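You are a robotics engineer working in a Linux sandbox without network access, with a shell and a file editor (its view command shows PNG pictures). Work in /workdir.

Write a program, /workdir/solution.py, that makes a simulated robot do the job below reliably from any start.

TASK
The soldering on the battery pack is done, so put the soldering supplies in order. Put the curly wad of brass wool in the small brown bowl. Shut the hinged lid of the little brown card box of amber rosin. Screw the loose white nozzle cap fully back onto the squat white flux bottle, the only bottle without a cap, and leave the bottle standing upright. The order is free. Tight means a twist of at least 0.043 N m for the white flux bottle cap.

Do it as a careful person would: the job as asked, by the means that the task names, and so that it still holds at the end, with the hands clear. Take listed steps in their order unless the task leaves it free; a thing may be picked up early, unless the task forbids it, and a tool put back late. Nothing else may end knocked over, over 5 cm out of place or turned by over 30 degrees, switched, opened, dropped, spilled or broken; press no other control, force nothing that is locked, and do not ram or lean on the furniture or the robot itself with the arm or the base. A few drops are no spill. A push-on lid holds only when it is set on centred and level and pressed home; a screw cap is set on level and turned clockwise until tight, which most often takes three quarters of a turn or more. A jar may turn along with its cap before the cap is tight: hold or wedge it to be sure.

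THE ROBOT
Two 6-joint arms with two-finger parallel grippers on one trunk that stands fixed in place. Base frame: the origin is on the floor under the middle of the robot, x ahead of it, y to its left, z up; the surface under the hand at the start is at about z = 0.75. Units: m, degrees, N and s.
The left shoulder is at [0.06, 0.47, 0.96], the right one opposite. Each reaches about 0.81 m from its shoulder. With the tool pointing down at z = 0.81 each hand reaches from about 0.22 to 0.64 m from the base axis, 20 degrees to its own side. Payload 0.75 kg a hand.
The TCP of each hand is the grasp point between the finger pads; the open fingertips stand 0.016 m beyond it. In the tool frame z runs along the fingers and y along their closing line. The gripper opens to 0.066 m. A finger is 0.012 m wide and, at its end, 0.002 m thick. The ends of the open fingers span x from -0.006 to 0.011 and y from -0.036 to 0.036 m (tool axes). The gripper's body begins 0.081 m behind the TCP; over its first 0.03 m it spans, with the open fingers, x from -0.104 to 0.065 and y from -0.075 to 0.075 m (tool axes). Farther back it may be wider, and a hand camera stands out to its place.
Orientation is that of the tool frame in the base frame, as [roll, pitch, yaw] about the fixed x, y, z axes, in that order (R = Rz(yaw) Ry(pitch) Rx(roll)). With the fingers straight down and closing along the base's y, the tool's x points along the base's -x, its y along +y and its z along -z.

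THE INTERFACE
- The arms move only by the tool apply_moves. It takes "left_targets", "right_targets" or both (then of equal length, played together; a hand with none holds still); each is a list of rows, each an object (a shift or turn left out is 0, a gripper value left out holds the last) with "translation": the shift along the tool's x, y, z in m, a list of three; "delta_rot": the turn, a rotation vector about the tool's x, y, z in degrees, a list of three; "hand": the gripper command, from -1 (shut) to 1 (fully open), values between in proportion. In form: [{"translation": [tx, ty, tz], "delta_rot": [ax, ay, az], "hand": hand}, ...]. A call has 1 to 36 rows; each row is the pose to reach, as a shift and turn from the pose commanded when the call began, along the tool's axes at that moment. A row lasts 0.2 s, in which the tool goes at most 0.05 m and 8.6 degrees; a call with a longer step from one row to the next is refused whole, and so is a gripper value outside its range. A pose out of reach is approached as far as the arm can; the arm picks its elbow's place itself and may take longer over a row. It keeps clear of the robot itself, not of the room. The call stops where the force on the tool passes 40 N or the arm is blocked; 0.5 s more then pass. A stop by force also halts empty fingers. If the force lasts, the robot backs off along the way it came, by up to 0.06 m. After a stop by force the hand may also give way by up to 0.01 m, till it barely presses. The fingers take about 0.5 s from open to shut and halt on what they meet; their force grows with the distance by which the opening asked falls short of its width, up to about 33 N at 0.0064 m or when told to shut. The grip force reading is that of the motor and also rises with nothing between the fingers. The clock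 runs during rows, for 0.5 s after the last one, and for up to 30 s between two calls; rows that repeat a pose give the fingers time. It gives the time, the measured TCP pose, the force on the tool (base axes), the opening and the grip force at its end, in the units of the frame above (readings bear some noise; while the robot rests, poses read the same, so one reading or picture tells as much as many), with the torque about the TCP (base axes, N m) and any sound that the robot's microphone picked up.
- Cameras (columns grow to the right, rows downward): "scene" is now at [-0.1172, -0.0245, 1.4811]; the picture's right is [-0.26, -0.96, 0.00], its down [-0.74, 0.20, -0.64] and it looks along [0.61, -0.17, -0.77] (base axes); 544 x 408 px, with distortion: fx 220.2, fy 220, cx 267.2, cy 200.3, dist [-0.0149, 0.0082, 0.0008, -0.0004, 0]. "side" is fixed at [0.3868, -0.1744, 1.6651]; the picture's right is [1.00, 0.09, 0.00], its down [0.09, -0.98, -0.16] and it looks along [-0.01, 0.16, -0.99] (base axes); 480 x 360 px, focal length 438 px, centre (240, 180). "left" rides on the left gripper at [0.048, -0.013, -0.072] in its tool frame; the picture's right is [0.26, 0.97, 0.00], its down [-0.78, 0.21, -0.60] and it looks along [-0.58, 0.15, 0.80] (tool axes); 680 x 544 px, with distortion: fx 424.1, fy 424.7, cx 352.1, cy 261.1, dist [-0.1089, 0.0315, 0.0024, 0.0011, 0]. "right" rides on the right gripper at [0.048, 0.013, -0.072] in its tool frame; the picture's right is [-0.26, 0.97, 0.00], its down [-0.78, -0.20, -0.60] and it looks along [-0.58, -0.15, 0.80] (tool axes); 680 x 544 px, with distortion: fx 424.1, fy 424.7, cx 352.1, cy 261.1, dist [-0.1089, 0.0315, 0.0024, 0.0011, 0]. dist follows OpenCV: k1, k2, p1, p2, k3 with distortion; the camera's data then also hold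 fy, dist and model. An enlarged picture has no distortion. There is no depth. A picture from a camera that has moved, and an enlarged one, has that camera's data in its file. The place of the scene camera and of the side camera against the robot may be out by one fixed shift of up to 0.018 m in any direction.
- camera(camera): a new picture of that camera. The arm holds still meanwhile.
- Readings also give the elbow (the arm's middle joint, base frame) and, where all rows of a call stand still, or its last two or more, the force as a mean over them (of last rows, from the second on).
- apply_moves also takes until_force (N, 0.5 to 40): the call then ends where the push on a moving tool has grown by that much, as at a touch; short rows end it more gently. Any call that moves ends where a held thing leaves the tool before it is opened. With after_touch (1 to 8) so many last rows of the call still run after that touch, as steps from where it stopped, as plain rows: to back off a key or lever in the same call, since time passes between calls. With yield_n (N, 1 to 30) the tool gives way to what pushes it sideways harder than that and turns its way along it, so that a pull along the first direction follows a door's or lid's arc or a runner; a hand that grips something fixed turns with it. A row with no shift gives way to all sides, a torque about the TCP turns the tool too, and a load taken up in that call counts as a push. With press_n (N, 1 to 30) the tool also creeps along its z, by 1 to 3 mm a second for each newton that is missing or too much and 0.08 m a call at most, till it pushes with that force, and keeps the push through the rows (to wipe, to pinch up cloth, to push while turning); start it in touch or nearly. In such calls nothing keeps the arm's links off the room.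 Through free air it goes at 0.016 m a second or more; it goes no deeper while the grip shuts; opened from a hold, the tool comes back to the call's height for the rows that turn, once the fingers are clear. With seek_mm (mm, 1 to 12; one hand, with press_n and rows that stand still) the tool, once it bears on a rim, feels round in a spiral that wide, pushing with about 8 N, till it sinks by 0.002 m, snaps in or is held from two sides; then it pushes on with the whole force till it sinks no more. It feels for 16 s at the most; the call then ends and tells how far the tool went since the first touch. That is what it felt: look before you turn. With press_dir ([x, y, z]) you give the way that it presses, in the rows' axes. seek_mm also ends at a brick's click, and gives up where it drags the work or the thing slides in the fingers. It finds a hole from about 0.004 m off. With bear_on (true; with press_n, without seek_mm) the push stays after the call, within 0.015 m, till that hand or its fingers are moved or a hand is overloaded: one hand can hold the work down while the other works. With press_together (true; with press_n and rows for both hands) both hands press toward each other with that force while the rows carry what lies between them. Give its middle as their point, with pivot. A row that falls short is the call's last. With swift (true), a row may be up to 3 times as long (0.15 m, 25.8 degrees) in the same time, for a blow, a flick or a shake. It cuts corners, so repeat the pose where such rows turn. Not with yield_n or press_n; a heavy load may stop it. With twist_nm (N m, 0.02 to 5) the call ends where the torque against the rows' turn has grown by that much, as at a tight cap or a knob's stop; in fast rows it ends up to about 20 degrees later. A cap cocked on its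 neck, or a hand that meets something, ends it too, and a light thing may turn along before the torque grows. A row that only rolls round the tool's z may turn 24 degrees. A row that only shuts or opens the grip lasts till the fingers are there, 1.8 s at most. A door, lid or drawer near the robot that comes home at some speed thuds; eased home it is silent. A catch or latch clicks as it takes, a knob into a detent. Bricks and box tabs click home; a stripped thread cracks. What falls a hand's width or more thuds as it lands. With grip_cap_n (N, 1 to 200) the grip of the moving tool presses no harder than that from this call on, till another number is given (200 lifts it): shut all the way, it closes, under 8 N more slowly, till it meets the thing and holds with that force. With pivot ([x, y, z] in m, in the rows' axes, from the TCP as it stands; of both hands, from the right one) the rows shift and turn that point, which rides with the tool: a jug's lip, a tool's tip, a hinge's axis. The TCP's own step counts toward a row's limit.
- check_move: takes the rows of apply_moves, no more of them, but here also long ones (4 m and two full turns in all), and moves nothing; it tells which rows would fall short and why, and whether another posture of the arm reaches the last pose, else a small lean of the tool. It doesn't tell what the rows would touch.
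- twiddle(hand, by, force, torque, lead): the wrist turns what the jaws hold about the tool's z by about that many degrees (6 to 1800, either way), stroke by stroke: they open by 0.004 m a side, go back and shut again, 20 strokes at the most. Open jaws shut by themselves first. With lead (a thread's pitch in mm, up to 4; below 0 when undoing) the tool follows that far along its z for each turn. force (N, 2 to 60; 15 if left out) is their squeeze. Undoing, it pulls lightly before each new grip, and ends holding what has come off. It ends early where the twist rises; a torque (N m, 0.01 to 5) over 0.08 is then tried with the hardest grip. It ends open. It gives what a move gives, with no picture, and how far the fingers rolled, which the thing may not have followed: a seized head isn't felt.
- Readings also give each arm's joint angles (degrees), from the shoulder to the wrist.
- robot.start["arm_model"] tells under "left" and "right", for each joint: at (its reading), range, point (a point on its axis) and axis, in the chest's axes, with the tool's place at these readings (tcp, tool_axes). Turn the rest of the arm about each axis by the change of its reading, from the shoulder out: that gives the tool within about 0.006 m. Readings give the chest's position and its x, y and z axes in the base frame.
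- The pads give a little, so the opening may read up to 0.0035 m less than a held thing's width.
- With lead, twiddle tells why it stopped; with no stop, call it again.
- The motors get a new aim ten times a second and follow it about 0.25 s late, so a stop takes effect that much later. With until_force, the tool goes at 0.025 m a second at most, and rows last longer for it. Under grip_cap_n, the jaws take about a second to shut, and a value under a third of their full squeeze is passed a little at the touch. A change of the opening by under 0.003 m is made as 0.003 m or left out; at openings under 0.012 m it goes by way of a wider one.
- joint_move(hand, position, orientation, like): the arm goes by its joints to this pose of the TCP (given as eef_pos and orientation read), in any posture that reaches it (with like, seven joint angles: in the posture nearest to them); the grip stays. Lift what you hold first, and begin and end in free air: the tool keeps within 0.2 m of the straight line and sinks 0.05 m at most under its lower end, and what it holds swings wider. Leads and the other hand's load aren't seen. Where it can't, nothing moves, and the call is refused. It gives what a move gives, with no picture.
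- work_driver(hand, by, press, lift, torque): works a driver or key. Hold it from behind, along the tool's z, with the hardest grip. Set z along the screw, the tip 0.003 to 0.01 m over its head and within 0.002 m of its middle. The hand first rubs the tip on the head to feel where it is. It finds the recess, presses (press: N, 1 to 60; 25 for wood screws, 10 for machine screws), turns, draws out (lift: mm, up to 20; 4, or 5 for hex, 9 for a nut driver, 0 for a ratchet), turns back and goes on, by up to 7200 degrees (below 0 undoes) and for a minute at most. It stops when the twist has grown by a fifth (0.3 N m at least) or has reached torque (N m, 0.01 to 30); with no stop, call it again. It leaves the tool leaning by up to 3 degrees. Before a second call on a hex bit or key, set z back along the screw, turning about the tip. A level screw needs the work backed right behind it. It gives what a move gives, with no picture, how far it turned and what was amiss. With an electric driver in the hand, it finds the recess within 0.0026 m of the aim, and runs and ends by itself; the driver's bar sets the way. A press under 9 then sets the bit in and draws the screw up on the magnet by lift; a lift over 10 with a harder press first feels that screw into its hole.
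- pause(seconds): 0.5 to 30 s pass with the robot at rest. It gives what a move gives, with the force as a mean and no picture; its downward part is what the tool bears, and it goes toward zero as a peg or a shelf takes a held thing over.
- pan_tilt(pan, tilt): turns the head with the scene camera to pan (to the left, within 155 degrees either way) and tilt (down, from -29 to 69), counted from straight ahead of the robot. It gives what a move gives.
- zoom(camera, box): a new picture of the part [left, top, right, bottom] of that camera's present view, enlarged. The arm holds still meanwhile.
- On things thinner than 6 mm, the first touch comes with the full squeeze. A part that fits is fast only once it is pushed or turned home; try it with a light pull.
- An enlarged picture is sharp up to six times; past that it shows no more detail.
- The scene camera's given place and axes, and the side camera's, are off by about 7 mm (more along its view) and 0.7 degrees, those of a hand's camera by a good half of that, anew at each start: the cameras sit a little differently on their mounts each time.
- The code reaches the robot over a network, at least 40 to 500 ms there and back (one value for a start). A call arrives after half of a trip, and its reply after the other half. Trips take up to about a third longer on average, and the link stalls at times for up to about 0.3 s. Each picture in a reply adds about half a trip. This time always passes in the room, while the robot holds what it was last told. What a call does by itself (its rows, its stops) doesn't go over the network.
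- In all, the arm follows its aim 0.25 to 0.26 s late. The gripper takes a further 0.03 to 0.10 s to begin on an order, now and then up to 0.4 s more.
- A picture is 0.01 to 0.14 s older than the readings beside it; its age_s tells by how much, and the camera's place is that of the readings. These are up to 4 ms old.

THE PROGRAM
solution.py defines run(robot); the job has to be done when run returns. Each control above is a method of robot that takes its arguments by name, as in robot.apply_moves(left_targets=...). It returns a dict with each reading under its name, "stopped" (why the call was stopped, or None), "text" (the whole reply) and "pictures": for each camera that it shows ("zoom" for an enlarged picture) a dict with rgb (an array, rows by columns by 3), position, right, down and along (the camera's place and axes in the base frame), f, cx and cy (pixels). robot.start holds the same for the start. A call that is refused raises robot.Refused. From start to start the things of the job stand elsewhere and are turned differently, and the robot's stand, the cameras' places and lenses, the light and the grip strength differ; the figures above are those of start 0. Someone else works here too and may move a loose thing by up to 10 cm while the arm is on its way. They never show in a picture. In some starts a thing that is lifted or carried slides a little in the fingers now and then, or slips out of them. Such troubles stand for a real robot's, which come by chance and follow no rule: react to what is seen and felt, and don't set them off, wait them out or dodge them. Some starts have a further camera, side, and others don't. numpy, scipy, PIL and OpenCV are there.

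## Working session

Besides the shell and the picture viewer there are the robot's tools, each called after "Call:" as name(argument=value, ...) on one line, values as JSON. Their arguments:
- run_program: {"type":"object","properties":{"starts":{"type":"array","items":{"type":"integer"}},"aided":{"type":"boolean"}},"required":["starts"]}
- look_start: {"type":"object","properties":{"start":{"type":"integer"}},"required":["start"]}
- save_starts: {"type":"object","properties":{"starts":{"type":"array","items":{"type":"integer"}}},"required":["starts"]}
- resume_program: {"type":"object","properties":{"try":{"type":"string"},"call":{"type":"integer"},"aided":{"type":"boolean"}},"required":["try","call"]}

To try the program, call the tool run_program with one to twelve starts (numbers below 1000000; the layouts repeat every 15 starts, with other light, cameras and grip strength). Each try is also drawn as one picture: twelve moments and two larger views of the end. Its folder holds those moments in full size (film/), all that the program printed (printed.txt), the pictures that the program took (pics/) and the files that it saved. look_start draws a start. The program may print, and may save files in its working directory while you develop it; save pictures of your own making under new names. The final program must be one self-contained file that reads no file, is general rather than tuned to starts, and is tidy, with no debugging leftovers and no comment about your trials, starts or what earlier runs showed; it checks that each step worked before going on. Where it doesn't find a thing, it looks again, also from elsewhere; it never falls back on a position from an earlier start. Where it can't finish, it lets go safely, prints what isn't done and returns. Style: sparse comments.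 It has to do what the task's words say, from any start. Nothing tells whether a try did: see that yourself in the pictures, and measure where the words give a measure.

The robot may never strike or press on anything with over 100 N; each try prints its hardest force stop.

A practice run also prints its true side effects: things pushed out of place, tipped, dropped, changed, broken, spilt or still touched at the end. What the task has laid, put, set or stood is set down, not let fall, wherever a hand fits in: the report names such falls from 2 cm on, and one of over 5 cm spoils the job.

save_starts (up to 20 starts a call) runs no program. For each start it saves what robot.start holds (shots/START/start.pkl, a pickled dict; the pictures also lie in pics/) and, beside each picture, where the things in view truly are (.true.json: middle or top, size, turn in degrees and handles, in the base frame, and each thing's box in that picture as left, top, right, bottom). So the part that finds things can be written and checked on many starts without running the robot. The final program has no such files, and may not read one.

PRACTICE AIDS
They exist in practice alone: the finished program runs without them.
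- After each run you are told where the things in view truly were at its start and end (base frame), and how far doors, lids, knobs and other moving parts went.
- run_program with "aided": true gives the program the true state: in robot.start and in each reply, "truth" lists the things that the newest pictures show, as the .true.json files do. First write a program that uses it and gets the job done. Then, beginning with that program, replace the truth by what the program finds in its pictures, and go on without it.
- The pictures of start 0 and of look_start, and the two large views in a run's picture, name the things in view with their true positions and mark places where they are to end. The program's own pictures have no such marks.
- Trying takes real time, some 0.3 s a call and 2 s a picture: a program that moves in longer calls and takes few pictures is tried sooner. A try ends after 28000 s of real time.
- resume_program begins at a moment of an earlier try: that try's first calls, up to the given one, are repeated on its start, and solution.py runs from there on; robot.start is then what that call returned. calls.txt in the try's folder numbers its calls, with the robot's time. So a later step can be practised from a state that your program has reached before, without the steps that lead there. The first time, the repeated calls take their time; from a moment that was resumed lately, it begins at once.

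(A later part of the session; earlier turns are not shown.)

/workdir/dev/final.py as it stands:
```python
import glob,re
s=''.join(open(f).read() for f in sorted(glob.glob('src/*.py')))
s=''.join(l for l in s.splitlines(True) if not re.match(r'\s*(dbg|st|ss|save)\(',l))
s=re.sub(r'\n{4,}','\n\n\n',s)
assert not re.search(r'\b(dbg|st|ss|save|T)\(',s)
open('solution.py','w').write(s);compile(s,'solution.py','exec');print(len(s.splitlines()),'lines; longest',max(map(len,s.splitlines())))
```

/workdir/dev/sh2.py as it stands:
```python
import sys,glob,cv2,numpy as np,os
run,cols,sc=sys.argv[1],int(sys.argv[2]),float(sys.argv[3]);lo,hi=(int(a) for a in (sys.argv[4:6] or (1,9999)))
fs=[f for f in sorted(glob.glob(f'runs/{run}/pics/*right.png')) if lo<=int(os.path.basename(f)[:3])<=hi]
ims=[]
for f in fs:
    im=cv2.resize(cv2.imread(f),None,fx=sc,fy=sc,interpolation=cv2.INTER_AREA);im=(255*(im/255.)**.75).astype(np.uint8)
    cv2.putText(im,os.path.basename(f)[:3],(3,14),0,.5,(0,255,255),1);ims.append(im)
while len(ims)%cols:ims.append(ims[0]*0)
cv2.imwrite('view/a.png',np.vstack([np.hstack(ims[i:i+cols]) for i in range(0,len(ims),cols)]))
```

```bash
cd /workdir && grep "clasp\|hold\|TROUBLE\|letgo\|down p" runs/048_start189/dbg.txt | cut -c1-190; grep -h "hold" runs/048_start1{86,90,91}/dbg.txt | cut -c1-150; for s in 186 189 190 191; do grep "sight cap" runs/048_start$s/dbg.txt | tail -1 | cut -c1-150; done
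```

```text
[41] clasp p [575.58 -35.74 823.27] q5 -156.6 lead [-0.19 -1.75 -0.27 -0.82  0.07  0.9 ] F [7.8, 4.7, 0.2] Mz 0.18 w 0.0148 11.4 
[44] letgo p [581.91 -34.05 844.01] q5 -153.12 lead [-0.01 -0.01 -0.02 -0.04 -0.02  0.01] F [3.7, 3.6, -0.5] Mz -0.05 w 0.0 4.8 
[62] clasp p [578.75 -39.21 818.97] q5 -154. lead [-0.03 -1.6  -0.38 -0.27  0.23  0.4 ] F [1.2, 0.4, -0.4] Mz 0.04 w 0.0146 11.7 
[65] hold [59.32  0.35 37.55] [-52.88   0.04 -22.06] 0.92 [[0.691, -0.052, 0.795], -73.0, 0]
[66] down p [687.52 -59.51 818.54] q5 -105.56 lead [-0.01 -0.45 -0.68  0.34  0.08 -0.34] F [-12.3, -7.2, 12.9] Mz -0.04 w 0.0146 12. 
[86] clasp p [688.08 -56.06 822.11] q5 115. lead [ 0.   -1.68 -0.33  0.22  0.   -0.38] F [5.1, 3.3, 0.7] Mz -0.14 w 0.0148 11.6 
[89] hold [65.09 -0.38 33.02] [-54.42   0.32 -17.91] 0.77 [[0.665, -0.148, 0.797], -79.0, 0]
[90] down p [ 664.49 -149.52  823.01] q5 146.36 lead [ 0.03 -0.07 -0.96 -0.26  0.56  0.34] F [-13.5, -7.2, 8.8] Mz 0.1 w 0.0148 11.5 
[106] clasp p [ 663.68 -148.54  798.6 ] q5 -4.04 lead [ 0.02 -1.67 -0.49 -0.2   0.1   0.03] F [7.4, 4.2, 0.1] Mz 0.02 w 0.0475 12.5 
[107] TROUBLE the arm stopped: stopped in row 7 (right hand): the held thing left the tool; the commanded pose is now the measured one
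[108] letgo p [ 663.11 -148.54  848.86] q5 -3.83 lead [-0.01  0.02 -0.06  0.25  0.05 -0.14] F [1.4, 0.0, 0.1] Mz 0. w 0.0 25.9 
[126] clasp p [ 657.44 -143.05  800.58] q5 -4.85 lead [ 0.01 -1.7   0.04 -0.14 -0.3   0.19] F [-5.8, -2.4, 0.2] Mz -0.04 w 0.0472 12.1 
[129] hold [29.01  0.15 46.58] [-33.54  -0.2  -46.45] 1. [[0.501, -0.213, 0.792], -43.0, 1]
[130] down p [ 503.9  -213.03  806.26] q5 -92.04 lead [-0.01 -0.02 -0.12  0.51 -0.63 -0.71] F [-11.4, -5.2, 10.5] Mz 0.28 w 0.0472 11.7 
[51] hold [65.81  0.6  35.1 ] [-54.57  -0.72 -17.44] 0.78 [[0.687, -0.058, 0.797], 89.0, 1]
[76] hold [60.26 -0.95 45.38] [-51.86   0.82 -24.35] 0.94 [[0.661, -0.159, 0.791], 88.0, 1]
[96] hold [23.45  0.09 41.75] [-34.37  -0.16 -45.84] 0.93 [[0.495, -0.192, 0.798], 45.0, 1]
[44] hold [64.4   1.14 34.59] [-54.47  -1.2  -17.73] 0.82 [[0.638, -0.011, 0.797], -148.0, 0]
[70] hold [59.19  0.55 39.9 ] [-51.86  -0.47 -24.36] 0.78 [[0.616, -0.101, 0.796], -152.0, 0]
[91] hold [18.91  0.04 40.38] [-33.38  -0.23 -46.57] 0.96 [[0.447, -0.139, 0.796], -175.0, 0]
[44] hold [64.82  0.77 35.07] [-54.17  -0.78 -18.65] 0.89 [[0.687, -0.06, 0.797], -94.0, 0]
[69] hold [62.69 -0.03 38.94] [-52.63  -0.01 -22.64] 0.88 [[0.662, -0.163, 0.796], -100.0, 1]
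[91] hold [20.31  0.03 39.21] [-33.34  -0.24 -46.6 ] 0.89 [[0.511, -0.21, 0.798], -142.0, 1]
[60] sight cap 0.22 [ 581.96 -116.3   750.  ] [-1.51 -1.54] [[0.59, -0.115, 0.768], -90.0, 0]
[115] sight cap 0.22 [ 591.34 -113.18  750.  ] [-0.55 -0.06] [[0.59, -0.115, 0.768], -90.0, 0]
[53] sight cap 0.22 [540.63 -65.21 750.  ] [1.54 1.56] [[0.54, -0.065, 0.768], -90.0, 0]
[53] sight cap 0.22 [ 582.08 -111.4   750.  ] [3.47 4.2 ] [[0.59, -0.115, 0.768], -90.0, 0]
```

```bash
cd /workdir; python3 dev/final.py; time timeout 570 python3 dev/mc.py 1000 1100 2>&1 | cut -c1-260 | tail -40
```

```text
1355 lines; longest 118
1001 bottle [620, -20] {('combination pliers', 'finger', 'put'): 2, ('combination pliers', 'finger', 'seat_cap>take'): 5}
1011 wool [569, 10] {('iron handle', 'finger', 'put'): 3, ('iron handle', 'finger', 'seat_cap>take'): 6}
1012 wool [364, -82] {('iron handle', 'finger', 'take_wool'): 5}
1014 bottle [634, -28] {('combination pliers', 'finger', 'put'): 2}
1016 wool [456, -48] {('combination pliers', 'finger', 'put'): 3, ('combination pliers', 'finger', 'seat_cap>take'): 6}
1026 wool [455, -59] {('iron handle', 'finger', 'put'): 7, ('iron handle', 'finger', 'seat_cap>take'): 6}
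1029 bowl [662, -218] {('combination pliers', 'finger', 'put'): 7, ('combination pliers', 'finger', 'seat_cap>take'): 6}
1031 cap [548, -184] {('combination pliers', 'finger', 'seat_cap>take'): 5}
1032 box [382, 19] {('bare battery pack', 'finger', 'sweep_lid>sweep_lid'): 5}
1041 box [479, 111] {('iron handle', 'finger', 'put'): 3, ('iron handle', 'finger', 'seat_cap>take'): 6}
1044 none None {('combination pliers', 'finger', 'put'): 6}
1046 none None {('combination pliers', 'finger', 'put'): 3, ('combination pliers', 'finger', 'seat_cap>take'): 6}
1056 box [427, 88] {('bare battery pack', 'finger', 'sweep_lid>sweep_lid'): 0, ('iron handle', 'finger', 'put'): 3, ('iron handle', 'finger', 'seat_cap>take'): 6}
1059 bottle [646, -25] {('combination pliers', 'finger', 'seat_cap>take'): 5}
1071 wool [564, 12] {('iron handle', 'finger', 'put'): 3, ('iron handle', 'finger', 'seat_cap>take'): 6}
1074 box [438, 65] {('combination pliers', 'finger', 'put'): 6}
1076 wool [542, -165] {('combination pliers', 'finger', 'put'): 3, ('combination pliers', 'finger', 'seat_cap>take'): 6}
1079 box [429, 88] {('bare battery pack', 'finger', 'sweep_lid>sweep_lid'): 0}
1086 bowl [592, -355] {('combination pliers', 'finger', 'put'): 3, ('combination pliers', 'finger', 'seat_cap>take'): 6}
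1089 none None {('combination pliers', 'finger', 'put'): 6}
1090 [450, 120] cap [617, -2] {'cap_bottle>bring_near>bring_within>take:there is no free way': 2} FAIL ['cap_bottle']
1091 none None {('combination pliers', 'finger', 'put'): 3, ('combination pliers', 'finger', 'seat_cap>take'): 6}
1096 box [420, 117] {('bare battery pack', 'finger', 'sweep_lid>sweep_lid'): 4, ('iron tip', 'body', 'sweep_lid>sweep_lid'): 6}
[(0.022, 'leftsweep_lid>sweep_lid>travel>go'), (0.031, 'leftsweep_lid>sweep_lid>travel>go'), (0.058, 'leftshut_box>sweep_lid>sweep_lid>travel'), (0.077, 'leftshut_box>sweep_lid>sweep_lid>travel')]
100 troubled 1 failed 1 moves 2.99 elbow [47.96 50.62 55.35]
real	3m6.683s
user	6m9.251s
sys	0m0.946s
```

```bash
cd /workdir && grep -c "dbg\|truth" solution.py; cp solution.py solution_049.py; rm -rf dev/src_bak_049; cp -r src dev/src_bak_049
```

```text
0
```

Call:
run_program(starts=[260,261,262,263,264,265,266,267,268,269,270,271])

```text
start 260: the program ran to its end; ended at 284 s after 210 calls; force stops 0; side effects: none; picture: runs/049_start260/film.png
truly, at the start (base frame, m): brass wool wad middle [0.445, -0.048, 0.758], turned -156.0 degrees; brown scrap bowl middle [0.568, -0.283, 0.764], turned -91.0 degrees; rosin box lid middle [0.469, 0.07, 0.779], turned to 110.0 degrees (shut 0.0, open 140.0); white flux bottle middle [0.527, -0.054, 0.785], turned 88.0 degrees; white balance wire middle [0.272, 0.115, 0.797]; red balance wire middle [0.281, 0.131, 0.798]; combination pliers middle [0.352, -0.251, 0.758], turned -90.0 degrees; pliers handle middle [0.324, -0.273, 0.758], turned to 0.0 degrees (shut 0.0, open 32.0); yellow balance wire middle [0.278, 0.14, 0.795]; red power lead middle [0.225, 0.112, 0.79]; bare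 battery pack middle [0.297, 0.124, 0.773], turned -106.0 degrees; iron switch middle [0.304, -0.115, 0.773], turned to -12.0 degrees (shut -12.0, open 12.0); grey power lead middle [0.359, 0.191, 0.779]; work lamp head middle [0.512, 0.243, 0.919], turned to -0.0 degrees (shut -35.0, open 35.0); white flux bottle cap middle [0.54, -0.115, 0.768], turned -90.0 degrees; soldering iron middle [0.328, -0.067, 0.76], turned -118.0 degrees
truly, at the end (base frame, m): brass wool wad middle [0.573, -0.286, 0.769], turned 156.0 degrees; brown scrap bowl middle [0.568, -0.284, 0.764], turned -91.0 degrees; rosin box lid middle [0.448, 0.069, 0.765], turned to -0.0 degrees (shut 0.0, open 140.0); white flux bottle middle [0.439, -0.131, 0.785], turned -87.0 degrees; work lamp head middle [0.512, 0.243, 0.919], turned to -0.0 degrees (shut -35.0, open 35.0); yellow balance wire middle [0.278, 0.14, 0.795]; red balance wire middle [0.281, 0.131, 0.798]; white balance wire middle [0.272, 0.115, 0.797]; grey power lead middle [0.359, 0.191, 0.779]; pliers handle middle [0.324, -0.273, 0.758], turned to 0.0 degrees (shut 0.0, open 32.0); combination pliers middle [0.352, -0.251, 0.758], turned -90.0 degrees; tweezers leg middle [0.287, 0.237, 0.754], turned to -0.0 degrees (shut 0.0, open 5.0); steel tweezers middle [0.287, 0.251, 0.754], turned -69.0 degrees; red power lead middle [0.225, 0.112, 0.79]; white flux bottle cap middle [0.439, -0.131, 0.827], turned -129.0 degrees; solder wire middle [0.413, 0.192, 0.78]
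truly, parts that move: rosin box lid turns from 0 (shut) to 140 (open) degrees: 110 at the start, -0 to 110 on the way, -0 at the end; pliers handle turns from 0 (shut) to 32 (open) degrees: 0 at the start, 0 to 0 on the way, 0 at the end; iron switch turns from -12 (shut) to 12 (open) degrees: -12 at the start, -12 to -12 on the way, -12 at the end; work lamp head turns from -35 (shut) to 35 (open) degrees: -0 at the start, -0 to -0 on the way, -0 at the end; tweezers leg turns from 0 (shut) to 5 (open) degrees: -0 at the start, -0 to -0 on the way, -0 at the end; glue gun trigger turns from 0 (shut) to 20 (open) degrees: -0 at the start, -0 to -0 on the way, -0 at the end

start 261: the program ran to its end; ended at 291 s after 191 calls; force stops 0; side effects: none; picture: runs/049_start261/film.png
truly, at the start (base frame, m): brass wool wad middle [0.518, -0.029, 0.758], turned -110.0 degrees; brown scrap bowl middle [0.563, -0.26, 0.764], turned 160.0 degrees; rosin box lid middle [0.519, 0.07, 0.779], turned to 110.0 degrees (shut 0.0, open 140.0); white flux bottle middle [0.603, -0.054, 0.785], turned 94.0 degrees; red balance wire middle [0.331, 0.131, 0.798]; white balance wire middle [0.322, 0.115, 0.797]; iron switch middle [0.354, -0.115, 0.773], turned to -12.0 degrees (shut -12.0, open 12.0); yellow balance wire middle [0.328, 0.14, 0.795]; red power lead middle [0.275, 0.112, 0.79]; soldering iron middle [0.378, -0.067, 0.76], turned -118.0 degrees; combination pliers middle [0.402, -0.251, 0.758], turned -90.0 degrees; bare battery pack middle [0.347, 0.124, 0.773], turned -106.0 degrees; pliers handle middle [0.374, -0.273, 0.758], turned to 0.0 degrees (shut 0.0, open 32.0); grey power lead middle [0.409, 0.191, 0.779]; solder wire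 middle [0.463, 0.192, 0.78]; tweezers leg middle [0.337, 0.237, 0.754], turned to -0.0 degrees (shut 0.0, open 5.0)
truly, at the end (base frame, m): brass wool wad middle [0.567, -0.26, 0.772], turned -132.0 degrees; brown scrap bowl middle [0.564, -0.26, 0.764], turned 160.0 degrees; rosin box lid middle [0.496, 0.069, 0.765], turned to -0.0 degrees (shut 0.0, open 140.0); white flux bottle middle [0.459, -0.157, 0.785], turned -79.0 degrees; yellow balance wire middle [0.328, 0.14, 0.795]; red balance wire middle [0.331, 0.131, 0.798]; white balance wire middle [0.322, 0.115, 0.797]; work lamp head middle [0.562, 0.243, 0.919], turned to -0.0 degrees (shut -35.0, open 35.0); red power lead middle [0.275, 0.112, 0.79]; white flux bottle cap middle [0.459, -0.157, 0.827], turned -83.0 degrees; pliers handle middle [0.374, -0.273, 0.758], turned to 0.0 degrees (shut 0.0, open 32.0); tweezers leg middle [0.337, 0.237, 0.754], turned to -0.0 degrees (shut 0.0, open 5.0); steel tweezers middle [0.337, 0.251, 0.754], turned -69.0 degrees; combination pliers middle [0.402, -0.251, 0.758], turned -90.0 degrees; grey power lead middle [0.409, 0.191, 0.779]; iron switch middle [0.354, -0.115, 0.773], turned to -12.0 degrees (shut -12.0, open 12.0)
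truly, parts that move: rosin box lid turns from 0 (shut) to 140 (open) degrees: 110 at the start, -0 to 110 on the way, -0 at the end; iron switch turns from -12 (shut) to 12 (open) degrees: -12 at the start, -12 to -12 on the way, -12 at the end; pliers handle turns from 0 (shut) to 32 (open) degrees: 0 at the start, 0 to 0 on the way, 0 at the end; tweezers leg turns from 0 (shut) to 5 (open) degrees: -0 at the start, -0 to -0 on the way, -0 at the end; work lamp head turns from -35 (shut) to 35 (open) degrees: -0 at the start, -0 to -0 on the way, -0 at the end; glue gun trigger turns from 0 (shut) to 20 (open) degrees: -0 at the start, -0 to -0 on the way, -0 at the end

start 262: the program ran to its end; ended at 338 s after 201 calls; force stops 0; side effects: none; picture: runs/049_start262/film.png
truly, at the start (base frame, m): brass wool wad middle [0.444, -0.084, 0.758], turned -108.0 degrees; brown scrap bowl middle [0.504, -0.295, 0.764], turned 176.0 degrees; rosin box lid middle [0.469, 0.07, 0.779], turned to 110.0 degrees (shut 0.0, open 140.0); white flux bottle middle [0.542, -0.06, 0.785], turned -68.0 degrees; work lamp head middle [0.512, 0.243, 0.919], turned to -0.0 degrees (shut -35.0, open 35.0); red balance wire middle [0.281, 0.131, 0.798]; yellow balance wire middle [0.278, 0.14, 0.795]; white balance wire middle [0.272, 0.115, 0.797]; combination pliers middle [0.352, -0.251, 0.758], turned -90.0 degrees; pliers handle middle [0.324, -0.273, 0.758], turned to 0.0 degrees (shut 0.0, open 32.0); grey power lead middle [0.359, 0.191, 0.779]; red power lead middle [0.225, 0.112, 0.79]; bare battery pack middle [0.297, 0.124, 0.773], turned -106.0 degrees; iron switch middle [0.304, -0.115, 0.773], turned to -12.0 degrees (shut -12.0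, open 12.0); solder wire middle [0.413, 0.192, 0.78]; soldering iron middle [0.328, -0.067, 0.76], turned -118.0 degrees
truly, at the end (base frame, m): brass wool wad middle [0.509, -0.296, 0.771], turned -128.0 degrees; brown scrap bowl middle [0.507, -0.296, 0.764], turned 176.0 degrees; rosin box lid middle [0.447, 0.068, 0.765], turned to -0.0 degrees (shut 0.0, open 140.0); white flux bottle middle [0.437, -0.121, 0.785], turned 75.0 degrees; work lamp head middle [0.512, 0.243, 0.919], turned to -0.0 degrees (shut -35.0, open 35.0); yellow balance wire middle [0.278, 0.14, 0.795]; red balance wire middle [0.281, 0.131, 0.798]; white balance wire middle [0.272, 0.115, 0.797]; pliers handle middle [0.324, -0.273, 0.758], turned to 0.0 degrees (shut 0.0, open 32.0); grey power lead middle [0.359, 0.191, 0.779]; combination pliers middle [0.352, -0.251, 0.758], turned -90.0 degrees; tweezers leg middle [0.287, 0.237, 0.754], turned to -0.0 degrees (shut 0.0, open 5.0); steel tweezers middle [0.287, 0.251, 0.754], turned -69.0 degrees; white flux bottle cap middle [0.437, -0.121, 0.827], turned 95.0 degrees; red power lead middle [0.225, 0.112, 0.79]; iron switch middle [0.304, -0.115, 0.773], turned to -12.0 degrees (shut -12.0, open 12.0)
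truly, parts that move: rosin box lid turns from 0 (shut) to 140 (open) degrees: 110 at the start, -0 to 110 on the way, -0 at the end; work lamp head turns from -35 (shut) to 35 (open) degrees: -0 at the start, -0 to -0 on the way, -0 at the end; pliers handle turns from 0 (shut) to 32 (open) degrees: 0 at the start, 0 to 0 on the way, 0 at the end; iron switch turns from -12 (shut) to 12 (open) degrees: -12 at the start, -12 to -12 on the way, -12 at the end; tweezers leg turns from 0 (shut) to 5 (open) degrees: -0 at the start, -0 to -0 on the way, -0 at the end; glue gun trigger turns from 0 (shut) to 20 (open) degrees: -0 at the start, -0 to -0 on the way, -0 at the end

start 263: the program ran to its end; ended at 262 s after 193 calls; force stops 0; side effects: none; picture: runs/049_start263/film.png
truly, at the start (base frame, m): brass wool wad middle [0.477, -0.113, 0.758], turned 171.0 degrees; brown scrap bowl middle [0.537, -0.269, 0.764], turned -55.0 degrees; rosin box lid middle [0.469, 0.07, 0.779], turned to 110.0 degrees (shut 0.0, open 140.0); white flux bottle middle [0.524, -0.025, 0.785], turned 163.0 degrees; iron switch middle [0.304, -0.115, 0.773], turned to -12.0 degrees (shut -12.0, open 12.0); soldering iron middle [0.328, -0.067, 0.76], turned -118.0 degrees; white balance wire middle [0.272, 0.115, 0.797]; red balance wire middle [0.281, 0.131, 0.798]; yellow balance wire middle [0.278, 0.14, 0.795]; red power lead middle [0.225, 0.112, 0.79]; combination pliers middle [0.352, -0.251, 0.758], turned -90.0 degrees; pliers handle middle [0.325, -0.273, 0.758], turned to 0.0 degrees (shut 0.0, open 32.0); bare battery pack middle [0.297, 0.124, 0.773], turned -106.0 degrees; grey power lead middle [0.359, 0.191, 0.779]; work lamp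 head middle [0.512, 0.244, 0.919], turned to -0.0 degrees (shut -35.0, open 35.0); solder wire middle [0.413, 0.192, 0.78]
truly, at the end (base frame, m): brass wool wad middle [0.546, -0.27, 0.772], turned 136.0 degrees; brown scrap bowl middle [0.539, -0.27, 0.764], turned -55.0 degrees; rosin box lid middle [0.446, 0.068, 0.765], turned to -0.0 degrees (shut 0.0, open 140.0); white flux bottle middle [0.415, -0.109, 0.785], turned -51.0 degrees; work lamp head middle [0.512, 0.244, 0.919], turned to -0.0 degrees (shut -35.0, open 35.0); red balance wire middle [0.281, 0.131, 0.798]; yellow balance wire middle [0.278, 0.14, 0.795]; white balance wire middle [0.272, 0.115, 0.797]; grey power lead middle [0.359, 0.191, 0.779]; pliers handle middle [0.325, -0.273, 0.758], turned to 0.0 degrees (shut 0.0, open 32.0); combination pliers middle [0.352, -0.251, 0.758], turned -90.0 degrees; tweezers leg middle [0.287, 0.237, 0.754], turned to -0.0 degrees (shut 0.0, open 5.0); steel tweezers middle [0.287, 0.251, 0.754], turned -69.0 degrees; red power lead middle [0.225, 0.112, 0.79]; white flux bottle cap middle [0.415, -0.109, 0.827], turned 151.0 degrees; solder wire middle [0.413, 0.192, 0.78]
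truly, parts that move: rosin box lid turns from 0 (shut) to 140 (open) degrees: 110 at the start, -0 to 110 on the way, -0 at the end; iron switch turns from -12 (shut) to 12 (open) degrees: -12 at the start, -12 to -12 on the way, -12 at the end; pliers handle turns from 0 (shut) to 32 (open) degrees: 0 at the start, 0 to 0 on the way, 0 at the end; work lamp head turns from -35 (shut) to 35 (open) degrees: -0 at the start, -0 to -0 on the way, -0 at the end; tweezers leg turns from 0 (shut) to 5 (open) degrees: -0 at the start, -0 to -0 on the way, -0 at the end; glue gun trigger turns from 0 (shut) to 20 (open) degrees: -0 at the start, -0 to -0 on the way, -0 at the end

start 264: the program ran to its end; ended at 263 s after 190 calls; force stops 0; side effects: none; picture: runs/049_start264/film.png
truly, at the start (base frame, m): brass wool wad middle [0.493, -0.053, 0.758], turned -61.0 degrees; brown scrap bowl middle [0.613, -0.234, 0.764], turned -13.0 degrees; rosin box lid middle [0.519, 0.07, 0.779], turned to 110.0 degrees (shut 0.0, open 140.0); white flux bottle middle [0.576, -0.028, 0.785], turned -95.0 degrees; red balance wire middle [0.331, 0.131, 0.798]; white balance wire middle [0.322, 0.115, 0.797]; yellow balance wire middle [0.328, 0.14, 0.795]; red power lead middle [0.275, 0.112, 0.79]; bare battery pack middle [0.347, 0.124, 0.773], turned -106.0 degrees; grey power lead middle [0.409, 0.191, 0.779]; iron switch middle [0.354, -0.115, 0.773], turned to -12.0 degrees (shut -12.0, open 12.0); work lamp head middle [0.562, 0.244, 0.919], turned to -0.0 degrees (shut -35.0, open 35.0); solder wire middle [0.463, 0.192, 0.78]; soldering iron middle [0.378, -0.067, 0.76], turned -118.0 degrees; tweezers leg middle [0.337, 0.237, 0.754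], turned to -0.0 degrees (shut 0.0, open 5.0); steel tweezers middle [0.337, 0.251, 0.754], turned -69.0 degrees
truly, at the end (base frame, m): brass wool wad middle [0.616, -0.23, 0.77], turned -90.0 degrees; brown scrap bowl middle [0.615, -0.233, 0.764], turned -14.0 degrees; rosin box lid middle [0.497, 0.07, 0.765], turned to -0.0 degrees (shut 0.0, open 140.0); white flux bottle middle [0.456, -0.143, 0.785], turned -143.0 degrees; yellow balance wire middle [0.328, 0.14, 0.795]; red balance wire middle [0.331, 0.131, 0.798]; white balance wire middle [0.322, 0.115, 0.797]; work lamp head middle [0.562, 0.244, 0.919], turned to -0.0 degrees (shut -35.0, open 35.0); red power lead middle [0.275, 0.112, 0.79]; pliers handle middle [0.375, -0.273, 0.758], turned to 0.0 degrees (shut 0.0, open 32.0); tweezers leg middle [0.337, 0.237, 0.754], turned to -0.0 degrees (shut 0.0, open 5.0); white flux bottle cap middle [0.456, -0.143, 0.827], turned -82.0 degrees; steel tweezers middle [0.337, 0.251, 0.754], turned -69.0 degrees; combination pliers middle [0.402, -0.251, 0.758], turned -90.0 degrees; grey power lead middle [0.409, 0.191, 0.779]; iron switch middle [0.354, -0.115, 0.773], turned to -12.0 degrees (shut -12.0, open 12.0)
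truly, parts that move: rosin box lid turns from 0 (shut) to 140 (open) degrees: 110 at the start, -0 to 110 on the way, -0 at the end; iron switch turns from -12 (shut) to 12 (open) degrees: -12 at the start, -12 to -12 on the way, -12 at the end; work lamp head turns from -35 (shut) to 35 (open) degrees: -0 at the start, -0 to -0 on the way, -0 at the end; tweezers leg turns from 0 (shut) to 5 (open) degrees: -0 at the start, -0 to -0 on the way, -0 at the end; pliers handle turns from 0 (shut) to 32 (open) degrees: 0 at the start, 0 to 0 on the way, 0 at the end; glue gun trigger turns from 0 (shut) to 20 (open) degrees: -0 at the start, -0 to -0 on the way, -0 at the end

start 265: the program ran to its end; ended at 304 s after 208 calls; force stops 0; side effects: none; picture: runs/049_start265/film.png
truly, at the start (base frame, m): brass wool wad middle [0.476, 0.005, 0.758], turned 93.0 degrees; brown scrap bowl middle [0.51, -0.202, 0.764], turned -75.0 degrees; rosin box lid middle [0.469, 0.12, 0.779], turned to 110.0 degrees (shut 0.0, open 140.0); white flux bottle middle [0.567, 0.015, 0.785], turned -143.0 degrees; work lamp head middle [0.512, 0.293, 0.919], turned to -0.0 degrees (shut -35.0, open 35.0); solder wire middle [0.413, 0.242, 0.78]; grey power lead middle [0.359, 0.241, 0.779]; combination pliers middle [0.352, -0.201, 0.758], turned -90.0 degrees; soldering iron middle [0.328, -0.017, 0.76], turned -118.0 degrees; solder spool middle [0.425, 0.24, 0.763], turned -90.0 degrees; pliers handle middle [0.324, -0.223, 0.758], turned to 0.0 degrees (shut 0.0, open 32.0); white flux bottle cap middle [0.54, -0.065, 0.768], turned -90.0 degrees; pink wire offcut middle [0.371, 0.25, 0.751]; battery case lid middle [0.402, 0.322, 0.765],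 turned 88.0 degrees; white balance wire middle [0.272, 0.165, 0.797]; bare battery pack middle [0.297, 0.174, 0.773], turned -106.0 degrees
truly, at the end (base frame, m): brass wool wad middle [0.509, -0.207, 0.773], turned 82.0 degrees; brown scrap bowl middle [0.508, -0.203, 0.764], turned -75.0 degrees; rosin box lid middle [0.448, 0.12, 0.765], turned to -0.0 degrees (shut 0.0, open 140.0); white flux bottle middle [0.427, -0.113, 0.785], turned 48.0 degrees; work lamp head middle [0.512, 0.293, 0.919], turned to -0.0 degrees (shut -35.0, open 35.0); white balance wire middle [0.272, 0.165, 0.797]; red power lead middle [0.225, 0.162, 0.79]; grey power lead middle [0.359, 0.241, 0.779]; bare battery pack middle [0.297, 0.174, 0.773], turned -106.0 degrees; tweezers leg middle [0.287, 0.287, 0.754], turned to -0.0 degrees (shut 0.0, open 5.0); steel tweezers middle [0.287, 0.301, 0.754], turned -69.0 degrees; pliers handle middle [0.324, -0.223, 0.758], turned to 0.0 degrees (shut 0.0, open 32.0); solder wire middle [0.413, 0.242, 0.78]; white flux bottle cap middle [0.427, -0.113, 0.827], turned -133.0 degrees; combination pliers middle [0.352, -0.201, 0.758], turned -90.0 degrees; pink wire offcut middle [0.371, 0.25, 0.751]
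truly, parts that move: rosin box lid turns from 0 (shut) to 140 (open) degrees: 110 at the start, -0 to 110 on the way, -0 at the end; work lamp head turns from -35 (shut) to 35 (open) degrees: -0 at the start, -0 to -0 on the way, -0 at the end; pliers handle turns from 0 (shut) to 32 (open) degrees: 0 at the start, 0 to 0 on the way, 0 at the end; lamp gooseneck turns from 0 (shut) to 60 (open) degrees: -0 at the start, -0 to -0 on the way, -0 at the end; tweezers leg turns from 0 (shut) to 5 (open) degrees: -0 at the start, -0 to -0 on the way, -0 at the end; iron switch turns from -12 (shut) to 12 (open) degrees: -12 at the start, -12 to -12 on the way, -12 at the end; glue gun trigger turns from 0 (shut) to 20 (open) degrees: -0 at the start, -0 to -0 on the way, -0 at the end

start 266: the program ran to its end; ended at 326 s after 205 calls; force stops 0; side effects: none; picture: runs/049_start266/film.png
truly, at the start (base frame, m): brass wool wad middle [0.502, -0.107, 0.758], turned -178.0 degrees; brown scrap bowl middle [0.549, -0.317, 0.764], turned -85.0 degrees; rosin box lid middle [0.519, 0.07, 0.779], turned to 110.0 degrees (shut 0.0, open 140.0); white flux bottle middle [0.574, -0.044, 0.785], turned -87.0 degrees; red balance wire middle [0.331, 0.131, 0.798]; yellow balance wire middle [0.328, 0.14, 0.795]; white balance wire middle [0.322, 0.115, 0.797]; grey power lead middle [0.409, 0.191, 0.779]; work lamp head middle [0.562, 0.243, 0.919], turned to -0.0 degrees (shut -35.0, open 35.0); bare battery pack middle [0.347, 0.124, 0.773], turned -106.0 degrees; solder wire middle [0.463, 0.192, 0.78]; red power lead middle [0.275, 0.112, 0.79]; solder spool middle [0.475, 0.19, 0.763], turned -90.0 degrees; pink wire offcut middle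 [0.421, 0.2, 0.751]; steel tweezers middle [0.337, 0.251, 0.754], turned -69.0 degrees; tweezers leg middle [0.337, 0.237, 0.754], turned to -0.0 degrees (shut 0.0, open 5.0)
truly, at the end (base frame, m): brass wool wad middle [0.552, -0.317, 0.773], turned 162.0 degrees; brown scrap bowl middle [0.549, -0.316, 0.764], turned -85.0 degrees; rosin box lid middle [0.495, 0.07, 0.765], turned to -0.0 degrees (shut 0.0, open 140.0); white flux bottle middle [0.436, -0.129, 0.785], turned 25.0 degrees; yellow balance wire middle [0.328, 0.14, 0.795]; red balance wire middle [0.331, 0.131, 0.798]; work lamp head middle [0.562, 0.243, 0.919], turned to -0.0 degrees (shut -35.0, open 35.0); white balance wire middle [0.322, 0.115, 0.797]; red power lead middle [0.275, 0.112, 0.79]; white flux bottle cap middle [0.436, -0.129, 0.827], turned 117.0 degrees; pliers handle middle [0.374, -0.273, 0.758], turned to 0.0 degrees (shut 0.0, open 32.0); tweezers leg middle [0.337, 0.237, 0.754], turned to -0.0 degrees (shut 0.0, open 5.0); steel tweezers middle [0.337, 0.251, 0.754], turned -69.0 degrees; combination pliers middle [0.402, -0.251, 0.758], turned -90.0 degrees; grey power lead middle [0.409, 0.191, 0.779]; iron switch middle [0.354, -0.115, 0.773], turned to -12.0 degrees (shut -12.0, open 12.0)
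truly, parts that move: rosin box lid turns from 0 (shut) to 140 (open) degrees: 110 at the start, -0 to 110 on the way, -0 at the end; work lamp head turns from -35 (shut) to 35 (open) degrees: -0 at the start, -0 to -0 on the way, -0 at the end; tweezers leg turns from 0 (shut) to 5 (open) degrees: -0 at the start, -0 to -0 on the way, -0 at the end; iron switch turns from -12 (shut) to 12 (open) degrees: -12 at the start, -12 to -12 on the way, -12 at the end; pliers handle turns from 0 (shut) to 32 (open) degrees: 0 at the start, 0 to 0 on the way, 0 at the end; glue gun trigger turns from 0 (shut) to 20 (open) degrees: -0 at the start, -0 to -0 on the way, -0 at the end

start 267: the program ran to its end; ended at 1806 s after 979 calls; force stops 0; side effects: none; picture: runs/049_start267/film.png
truly, at the start (base frame, m): brass wool wad middle [0.434, -0.117, 0.758], turned -90.0 degrees; brown scrap bowl middle [0.546, -0.28, 0.764], turned 163.0 degrees; rosin box lid middle [0.469, 0.02, 0.779], turned to 110.0 degrees (shut 0.0, open 140.0); white flux bottle middle [0.512, -0.072, 0.785], turned -4.0 degrees; work lamp head middle [0.512, 0.193, 0.919], turned to -0.0 degrees (shut -35.0, open 35.0); red balance wire middle [0.281, 0.081, 0.798]; yellow balance wire middle [0.278, 0.09, 0.795]; iron switch middle [0.304, -0.165, 0.773], turned to -12.0 degrees (shut -12.0, open 12.0); grey power lead middle [0.359, 0.141, 0.779]; bare battery pack middle [0.297, 0.074, 0.773], turned -106.0 degrees; solder wire middle [0.413, 0.142, 0.78]; red power lead middle [0.225, 0.062, 0.79]; combination pliers middle [0.352, -0.301, 0.758], turned -90.0 degrees; soldering iron middle [0.328, -0.117, 0.76], turned -118.0 degrees; pliers handle middle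 [0.324, -0.323, 0.758], turned to 0.0 degrees (shut 0.0, open 32.0); solder spool middle [0.425, 0.14, 0.763], turned -90.0 degrees
truly, at the end (base frame, m): brass wool wad middle [0.456, -0.112, 0.758], turned -84.0 degrees; brown scrap bowl middle [0.546, -0.288, 0.764], turned 163.0 degrees; rosin box lid middle [0.469, 0.02, 0.779], turned to 110.0 degrees (shut 0.0, open 140.0); white flux bottle middle [0.458, -0.201, 0.785], turned -102.0 degrees; work lamp head middle [0.512, 0.193, 0.919], turned to -0.0 degrees (shut -35.0, open 35.0); white flux bottle cap middle [0.458, -0.201, 0.827], turned -79.0 degrees; iron switch middle [0.304, -0.165, 0.773], turned to -12.0 degrees (shut -12.0, open 12.0); combination pliers middle [0.352, -0.301, 0.758], turned -90.0 degrees; pliers handle middle [0.324, -0.323, 0.758], turned to 0.0 degrees (shut 0.0, open 32.0); test bulb middle [0.471, 0.454, 0.876], turned -88.0 degrees; direct socket middle [0.414, 0.382, 0.805], turned -88.0 degrees; grey spare knob middle [0.366, 0.39, 0.785], turned to -0.0 degrees (shut -135.0, open 135.0); yellow balance wire middle [0.278, 0.09, 0.795]; red balance wire middle [0.281, 0.081, 0.798]; steel tweezers middle [0.287, 0.201, 0.754], turned -69.0 degrees; tweezers leg middle [0.287, 0.187, 0.754], turned to -0.0 degrees (shut 0.0, open 5.0)
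truly, parts that move: rosin box lid turns from 0 (shut) to 140 (open) degrees: 110 at the start, 110 to 110 on the way, 110 at the end; work lamp head turns from -35 (shut) to 35 (open) degrees: -0 at the start, -0 to -0 on the way, -0 at the end; iron switch turns from -12 (shut) to 12 (open) degrees: -12 at the start, -12 to -12 on the way, -12 at the end; pliers handle turns from 0 (shut) to 32 (open) degrees: 0 at the start, 0 to 0 on the way, 0 at the end; grey spare knob turns from -135 (shut) to 135 (open) degrees: -0 at the start, -0 to -0 on the way, -0 at the end; tweezers leg turns from 0 (shut) to 5 (open) degrees: -0 at the start, -0 to -0 on the way, -0 at the end; glue gun trigger turns from 0 (shut) to 20 (open) degrees: -0 at the start, -0 to -0 on the way, -0 at the end
Not done: the wool is not in the bowl (the bowl is not where it was).
Not done: the rosin box is not shut (the lid does not stay shut).

start 268: the program ran to its end; ended at 358 s after 212 calls; force stops 0; side effects: none; picture: runs/049_start268/film.png
truly, at the start (base frame, m): brass wool wad middle [0.479, -0.089, 0.758], turned 162.0 degrees; brown scrap bowl middle [0.569, -0.199, 0.764], turned -89.0 degrees; rosin box lid middle [0.469, 0.07, 0.779], turned to 110.0 degrees (shut 0.0, open 140.0); white flux bottle middle [0.567, -0.058, 0.785], turned 58.0 degrees; red balance wire middle [0.281, 0.131, 0.798]; work lamp head middle [0.512, 0.243, 0.919], turned to -0.0 degrees (shut -35.0, open 35.0); white balance wire middle [0.272, 0.115, 0.797]; yellow balance wire middle [0.278, 0.14, 0.795]; combination pliers middle [0.352, -0.251, 0.758], turned -90.0 degrees; pliers handle middle [0.324, -0.273, 0.758], turned to 0.0 degrees (shut 0.0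, open 32.0); iron switch middle [0.304, -0.115, 0.773], turned to -12.0 degrees (shut -12.0, open 12.0); grey power lead middle [0.359, 0.191, 0.779]; red power lead middle [0.225, 0.112, 0.79]; bare battery pack middle [0.297, 0.124, 0.773], turned -106.0 degrees; solder wire middle [0.413, 0.192, 0.78]; soldering iron middle [0.328, -0.067, 0.76], turned -118.0 degrees
truly, at the end (base frame, m): brass wool wad middle [0.571, -0.202, 0.772], turned 110.0 degrees; brown scrap bowl middle [0.57, -0.2, 0.764], turned -89.0 degrees; rosin box lid middle [0.447, 0.069, 0.765], turned to -0.0 degrees (shut 0.0, open 140.0); white flux bottle middle [0.444, -0.119, 0.785], turned -150.0 degrees; work lamp head middle [0.512, 0.243, 0.919], turned to -0.0 degrees (shut -35.0, open 35.0); red balance wire middle [0.281, 0.131, 0.798]; yellow balance wire middle [0.278, 0.14, 0.795]; white balance wire middle [0.272, 0.115, 0.797]; grey power lead middle [0.359, 0.191, 0.779]; pliers handle middle [0.324, -0.273, 0.758], turned to 0.0 degrees (shut 0.0, open 32.0); combination pliers middle [0.352, -0.251, 0.758], turned -90.0 degrees; tweezers leg middle [0.287, 0.237, 0.754], turned to -0.0 degrees (shut 0.0, open 5.0); steel tweezers middle [0.287, 0.251, 0.754], turned -69.0 degrees; red power lead middle [0.225, 0.112, 0.79]; white flux bottle cap middle [0.444, -0.119, 0.827], turned 74.0 degrees; solder wire middle [0.413, 0.192, 0.78]
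truly, parts that move: rosin box lid turns from 0 (shut) to 140 (open) degrees: 110 at the start, -0 to 110 on the way, -0 at the end; work lamp head turns from -35 (shut) to 35 (open) degrees: -0 at the start, -0 to -0 on the way, -0 at the end; pliers handle turns from 0 (shut) to 32 (open) degrees: 0 at the start, 0 to 0 on the way, 0 at the end; iron switch turns from -12 (shut) to 12 (open) degrees: -12 at the start, -12 to -12 on the way, -12 at the end; tweezers leg turns from 0 (shut) to 5 (open) degrees: -0 at the start, -0 to -0 on the way, -0 at the end; glue gun trigger turns from 0 (shut) to 20 (open) degrees: -0 at the start, -0 to -0 on the way, -0 at the end

start 269: the program ran to its end; ended at 348 s after 198 calls; force stops 0; side effects: none; picture: runs/049_start269/film.png
truly, at the start (base frame, m): brass wool wad middle [0.51, -0.103, 0.758], turned 13.0 degrees; brown scrap bowl middle [0.549, -0.26, 0.764], turned -4.0 degrees; rosin box lid middle [0.519, 0.07, 0.779], turned to 110.0 degrees (shut 0.0, open 140.0); white flux bottle middle [0.603, -0.043, 0.785], turned 107.0 degrees; white balance wire middle [0.322, 0.115, 0.797]; red power lead middle [0.275, 0.112, 0.79]; red balance wire middle [0.331, 0.131, 0.798]; yellow balance wire middle [0.328, 0.14, 0.795]; combination pliers middle [0.402, -0.251, 0.758], turned -90.0 degrees; pliers handle middle [0.374, -0.273, 0.758], turned to 0.0 degrees (shut 0.0, open 32.0); iron switch middle [0.354, -0.115, 0.773], turned to -12.0 degrees (shut -12.0, open 12.0); bare battery pack middle [0.347, 0.124, 0.773], turned -106.0 degrees; soldering iron middle [0.378, -0.067, 0.76], turned -118.0 degrees; grey power lead middle [0.409, 0.191, 0.779]; tweezers leg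 middle [0.337, 0.237, 0.754], turned to -0.0 degrees (shut 0.0, open 5.0); steel tweezers middle [0.337, 0.251, 0.754], turned -69.0 degrees
truly, at the end (base frame, m): brass wool wad middle [0.546, -0.259, 0.773], turned -7.0 degrees; brown scrap bowl middle [0.549, -0.259, 0.764], turned -4.0 degrees; rosin box lid middle [0.496, 0.069, 0.765], turned to -0.0 degrees (shut 0.0, open 140.0); white flux bottle middle [0.458, -0.154, 0.785], turned -76.0 degrees; yellow balance wire middle [0.328, 0.14, 0.795]; red balance wire middle [0.331, 0.131, 0.798]; work lamp head middle [0.562, 0.243, 0.919], turned to -0.0 degrees (shut -35.0, open 35.0); white balance wire middle [0.322, 0.115, 0.797]; red power lead middle [0.275, 0.112, 0.79]; white flux bottle cap middle [0.458, -0.154, 0.827], turned -54.0 degrees; pliers handle middle [0.374, -0.273, 0.758], turned to 0.0 degrees (shut 0.0, open 32.0); tweezers leg middle [0.337, 0.237, 0.754], turned to -0.0 degrees (shut 0.0, open 5.0); steel tweezers middle [0.337, 0.251, 0.754], turned -69.0 degrees; combination pliers middle [0.402, -0.251, 0.758], turned -90.0 degrees; grey power lead middle [0.409, 0.191, 0.779]; iron switch middle [0.354, -0.115, 0.773], turned to -12.0 degrees (shut -12.0, open 12.0)
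truly, parts that move: rosin box lid turns from 0 (shut) to 140 (open) degrees: 110 at the start, -0 to 110 on the way, -0 at the end; pliers handle turns from 0 (shut) to 32 (open) degrees: 0 at the start, 0 to 0 on the way, 0 at the end; iron switch turns from -12 (shut) to 12 (open) degrees: -12 at the start, -12 to -12 on the way, -12 at the end; tweezers leg turns from 0 (shut) to 5 (open) degrees: -0 at the start, -0 to -0 on the way, -0 at the end; work lamp head turns from -35 (shut) to 35 (open) degrees: -0 at the start, -0 to -0 on the way, -0 at the end; glue gun trigger turns from 0 (shut) to 20 (open) degrees: -0 at the start, -0 to -0 on the way, -0 at the end

start 270: the program ran to its end; ended at 254 s after 182 calls; force stops 0; side effects: none; picture: runs/049_start270/film.png
truly, at the start (base frame, m): brass wool wad middle [0.479, -0.039, 0.758], turned 97.0 degrees; brown scrap bowl middle [0.516, -0.245, 0.764], turned -114.0 degrees; rosin box lid middle [0.469, 0.07, 0.779], turned to 110.0 degrees (shut 0.0, open 140.0); white flux bottle middle [0.567, -0.031, 0.785], turned 132.0 degrees; red balance wire middle [0.281, 0.131, 0.798]; white balance wire middle [0.272, 0.115, 0.797]; yellow balance wire middle [0.278, 0.14, 0.795]; combination pliers middle [0.352, -0.251, 0.758], turned -90.0 degrees; red power lead middle [0.225, 0.112, 0.79]; pliers handle middle [0.324, -0.273, 0.758], turned to 0.0 degrees (shut 0.0, open 32.0); iron switch middle [0.304, -0.115, 0.773], turned to -12.0 degrees (shut -12.0, open 12.0); bare battery pack middle [0.297, 0.124, 0.773], turned -106.0 degrees; soldering iron middle [0.328, -0.067, 0.76], turned -118.0 degrees; work lamp head middle [0.512, 0.243, 0.919], turned to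 -0.0 degrees (shut -35.0, open 35.0); grey power lead middle [0.359, 0.191, 0.779]; solder wire middle [0.413, 0.192, 0.78]
truly, at the end (base frame, m): brass wool wad middle [0.518, -0.247, 0.773], turned 82.0 degrees; brown scrap bowl middle [0.519, -0.244, 0.764], turned -113.0 degrees; rosin box lid middle [0.446, 0.069, 0.765], turned to -0.0 degrees (shut 0.0, open 140.0); white flux bottle middle [0.447, -0.132, 0.785], turned 83.0 degrees; work lamp head middle [0.512, 0.243, 0.919], turned to -0.0 degrees (shut -35.0, open 35.0); red balance wire middle [0.281, 0.131, 0.798]; yellow balance wire middle [0.278, 0.14, 0.795]; white balance wire middle [0.272, 0.115, 0.797]; pliers handle middle [0.324, -0.273, 0.758], turned to 0.0 degrees (shut 0.0, open 32.0); grey power lead middle [0.359, 0.191, 0.779]; combination pliers middle [0.352, -0.251, 0.758], turned -90.0 degrees; tweezers leg middle [0.287, 0.237, 0.754], turned to -0.0 degrees (shut 0.0, open 5.0); steel tweezers middle [0.287, 0.251, 0.754], turned -69.0 degrees; red power lead middle [0.225, 0.112, 0.79]; white flux bottle cap middle [0.447, -0.132, 0.827], turned -27.0 degrees; iron switch middle [0.304, -0.115, 0.773], turned to -12.0 degrees (shut -12.0, open 12.0)
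truly, parts that move: rosin box lid turns from 0 (shut) to 140 (open) degrees: 110 at the start, -0 to 110 on the way, -0 at the end; pliers handle turns from 0 (shut) to 32 (open) degrees: 0 at the start, 0 to 0 on the way, 0 at the end; iron switch turns from -12 (shut) to 12 (open) degrees: -12 at the start, -12 to -12 on the way, -12 at the end; work lamp head turns from -35 (shut) to 35 (open) degrees: -0 at the start, -0 to -0 on the way, -0 at the end; tweezers leg turns from 0 (shut) to 5 (open) degrees: -0 at the start, -0 to -0 on the way, -0 at the end; glue gun trigger turns from 0 (shut) to 20 (open) degrees: -0 at the start, -0 to -0 on the way, -0 at the end

start 271: the program ran to its end; ended at 340 s after 246 calls; force stops 0; side effects: none; picture: runs/049_start271/film.png
truly, at the start (base frame, m): brass wool wad middle [0.482, -0.034, 0.758], turned 9.0 degrees; brown scrap bowl middle [0.54, -0.311, 0.764], turned 156.0 degrees; rosin box lid middle [0.469, 0.07, 0.779], turned to 110.0 degrees (shut 0.0, open 140.0); white flux bottle middle [0.555, -0.043, 0.785], turned 172.0 degrees; red balance wire middle [0.281, 0.131, 0.798]; yellow balance wire middle [0.278, 0.14, 0.795]; white balance wire middle [0.272, 0.115, 0.797]; work lamp head middle [0.512, 0.243, 0.919], turned to -0.0 degrees (shut -35.0, open 35.0); grey power lead middle [0.359, 0.191, 0.779]; bare battery pack middle [0.297, 0.124, 0.773], turned -106.0 degrees; red power lead middle [0.225, 0.112, 0.79]; solder wire middle [0.413, 0.192, 0.78]; combination pliers middle [0.352, -0.251, 0.758], turned -90.0 degrees; iron switch middle [0.304, -0.115, 0.773], turned to -12.0 degrees (shut -12.0, open 12.0); pliers handle middle [0.324, -0.273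, 0.758], turned to 0.0 degrees (shut 0.0, open 32.0); solder spool middle [0.425, 0.19, 0.763], turned -90.0 degrees
truly, at the end (base frame, m): brass wool wad middle [0.535, -0.307, 0.771], turned -34.0 degrees; brown scrap bowl middle [0.539, -0.309, 0.764], turned 156.0 degrees; rosin box lid middle [0.447, 0.069, 0.765], turned to -0.0 degrees (shut 0.0, open 140.0); white flux bottle middle [0.449, -0.153, 0.785], turned 86.0 degrees; work lamp head middle [0.512, 0.243, 0.919], turned to -0.0 degrees (shut -35.0, open 35.0); red balance wire middle [0.281, 0.131, 0.798]; yellow balance wire middle [0.278, 0.14, 0.795]; white balance wire middle [0.272, 0.115, 0.797]; grey power lead middle [0.359, 0.191, 0.779]; pliers handle middle [0.324, -0.273, 0.758], turned to 0.0 degrees (shut 0.0, open 32.0); tweezers leg middle [0.287, 0.237, 0.754], turned to -0.0 degrees (shut 0.0, open 5.0); steel tweezers middle [0.287, 0.251, 0.754], turned -69.0 degrees; combination pliers middle [0.352, -0.251, 0.758], turned -90.0 degrees; red power lead middle [0.225, 0.112, 0.79]; white flux bottle cap middle [0.449, -0.153, 0.827], turned -66.0 degrees; solder wire middle [0.413, 0.192, 0.78]
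truly, parts that move: rosin box lid turns from 0 (shut) to 140 (open) degrees: 110 at the start, -0 to 110 on the way, -0 at the end; work lamp head turns from -35 (shut) to 35 (open) degrees: -0 at the start, -0 to -0 on the way, -0 at the end; iron switch turns from -12 (shut) to 12 (open) degrees: -12 at the start, -12 to -12 on the way, -12 at the end; pliers handle turns from 0 (shut) to 32 (open) degrees: 0 at the start, 0 to 0 on the way, 0 at the end; tweezers leg turns from 0 (shut) to 5 (open) degrees: -0 at the start, -0 to -0 on the way, -0 at the end; glue gun trigger turns from 0 (shut) to 20 (open) degrees: -0 at the start, -0 to -0 on the way, -0 at the end
```

```bash
cd /workdir; ls runs/049_start267/pics | grep right.png | tr '\n' ' ' | sed 's/_right.png//g' | cut -c1-600; python3 dev/sh2.py 049_start267 4 0.45 12 70; cat dev/replay.py
```

```text
000 008 012 017 022 027 031 034 040 045 050 055 064 081 085 089 094 1003 1006 1009 1013 1016 1019 1023 1026 1029 1033 1036 1039 104 119 122 126 131 140 155 158 163 167 172 176 180 183 186 190 193 197 201 204 208 212 215 219 223 226 230 234 237 244 248 251 254 258 262 265 269 273 276 280 283 287 291 294 297 305 308 311 314 319 322 325 329 333 336 340 343 346 351 354 357 364 367 371 373 375 380 385 388 392 394 397 402 407 410 412 418 426 428 430 470 472 474 489 492 495 499 503 507 511 516 520 528 542 545 548 552 559 573 576 579 583 592 605 608 611 614 618 622 625 629 632 635 639 642 645 649 653 
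# rebuild calibrated views of an unaided run (needs shots/START/start.pkl)
exec(open('dev/lib.py').read())
import json,os
T=lambda n:None
def replay(run,widths={}):
    class Rb:start=pickle.load(open(f'shots/{run.split("start")[1]}/start.pkl','rb'))
    job=Job(Rb);arm=job.arm=job.right;nom=Arm(Rb,'right')
    v=View(Rb.start['pictures']['right']);p,R=arm.read_pose(Rb.start);eye,axes=(v.p-p)@R,R.T@v.R
    fs=sorted(glob.glob(f'runs/{run}/pics/*right.png'))[1:]
    def load(f):
        pic=json.load(open(f[:-3]+'json'));pic['rgb']=cv2.imread(f)[...,::-1];v=View(pic);v.bgr=cv2.imread(f);return v
    shots=[(load(f),w) for f,w in zip(fs,(.036,JAW))]
    for v,_ in shots:v.p,v.R=eye,axes
    model=lambda a,B:[(v,-v.white,*finger_edges(w,a,B,eye)) for v,w in shots]
    fit=fit_edges(model,np.zeros(3),np.eye(3),[5*MM]*3+[.1*DEG]*3,60);fit=fit_edges(model,fit.p,fit.R,[5*MM]*3+[.5*DEG]*3,12)
    arm.mount=((eye-fit.p)@fit.R,fit.R.T@axes);print('mount',fit.score)
    for f in fs[2:]:
        n=int(os.path.basename(f).split('_')[0]);v=load(f)
        R=v.R@axes.T;arm.q=nom.posture(v.p-R@eye,R);v.p,v.R=arm.mount
        for h in finger_hulls(widths.get(n,JAW)):v.hide(h)
        arm.place(v);yield n,v,job
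```

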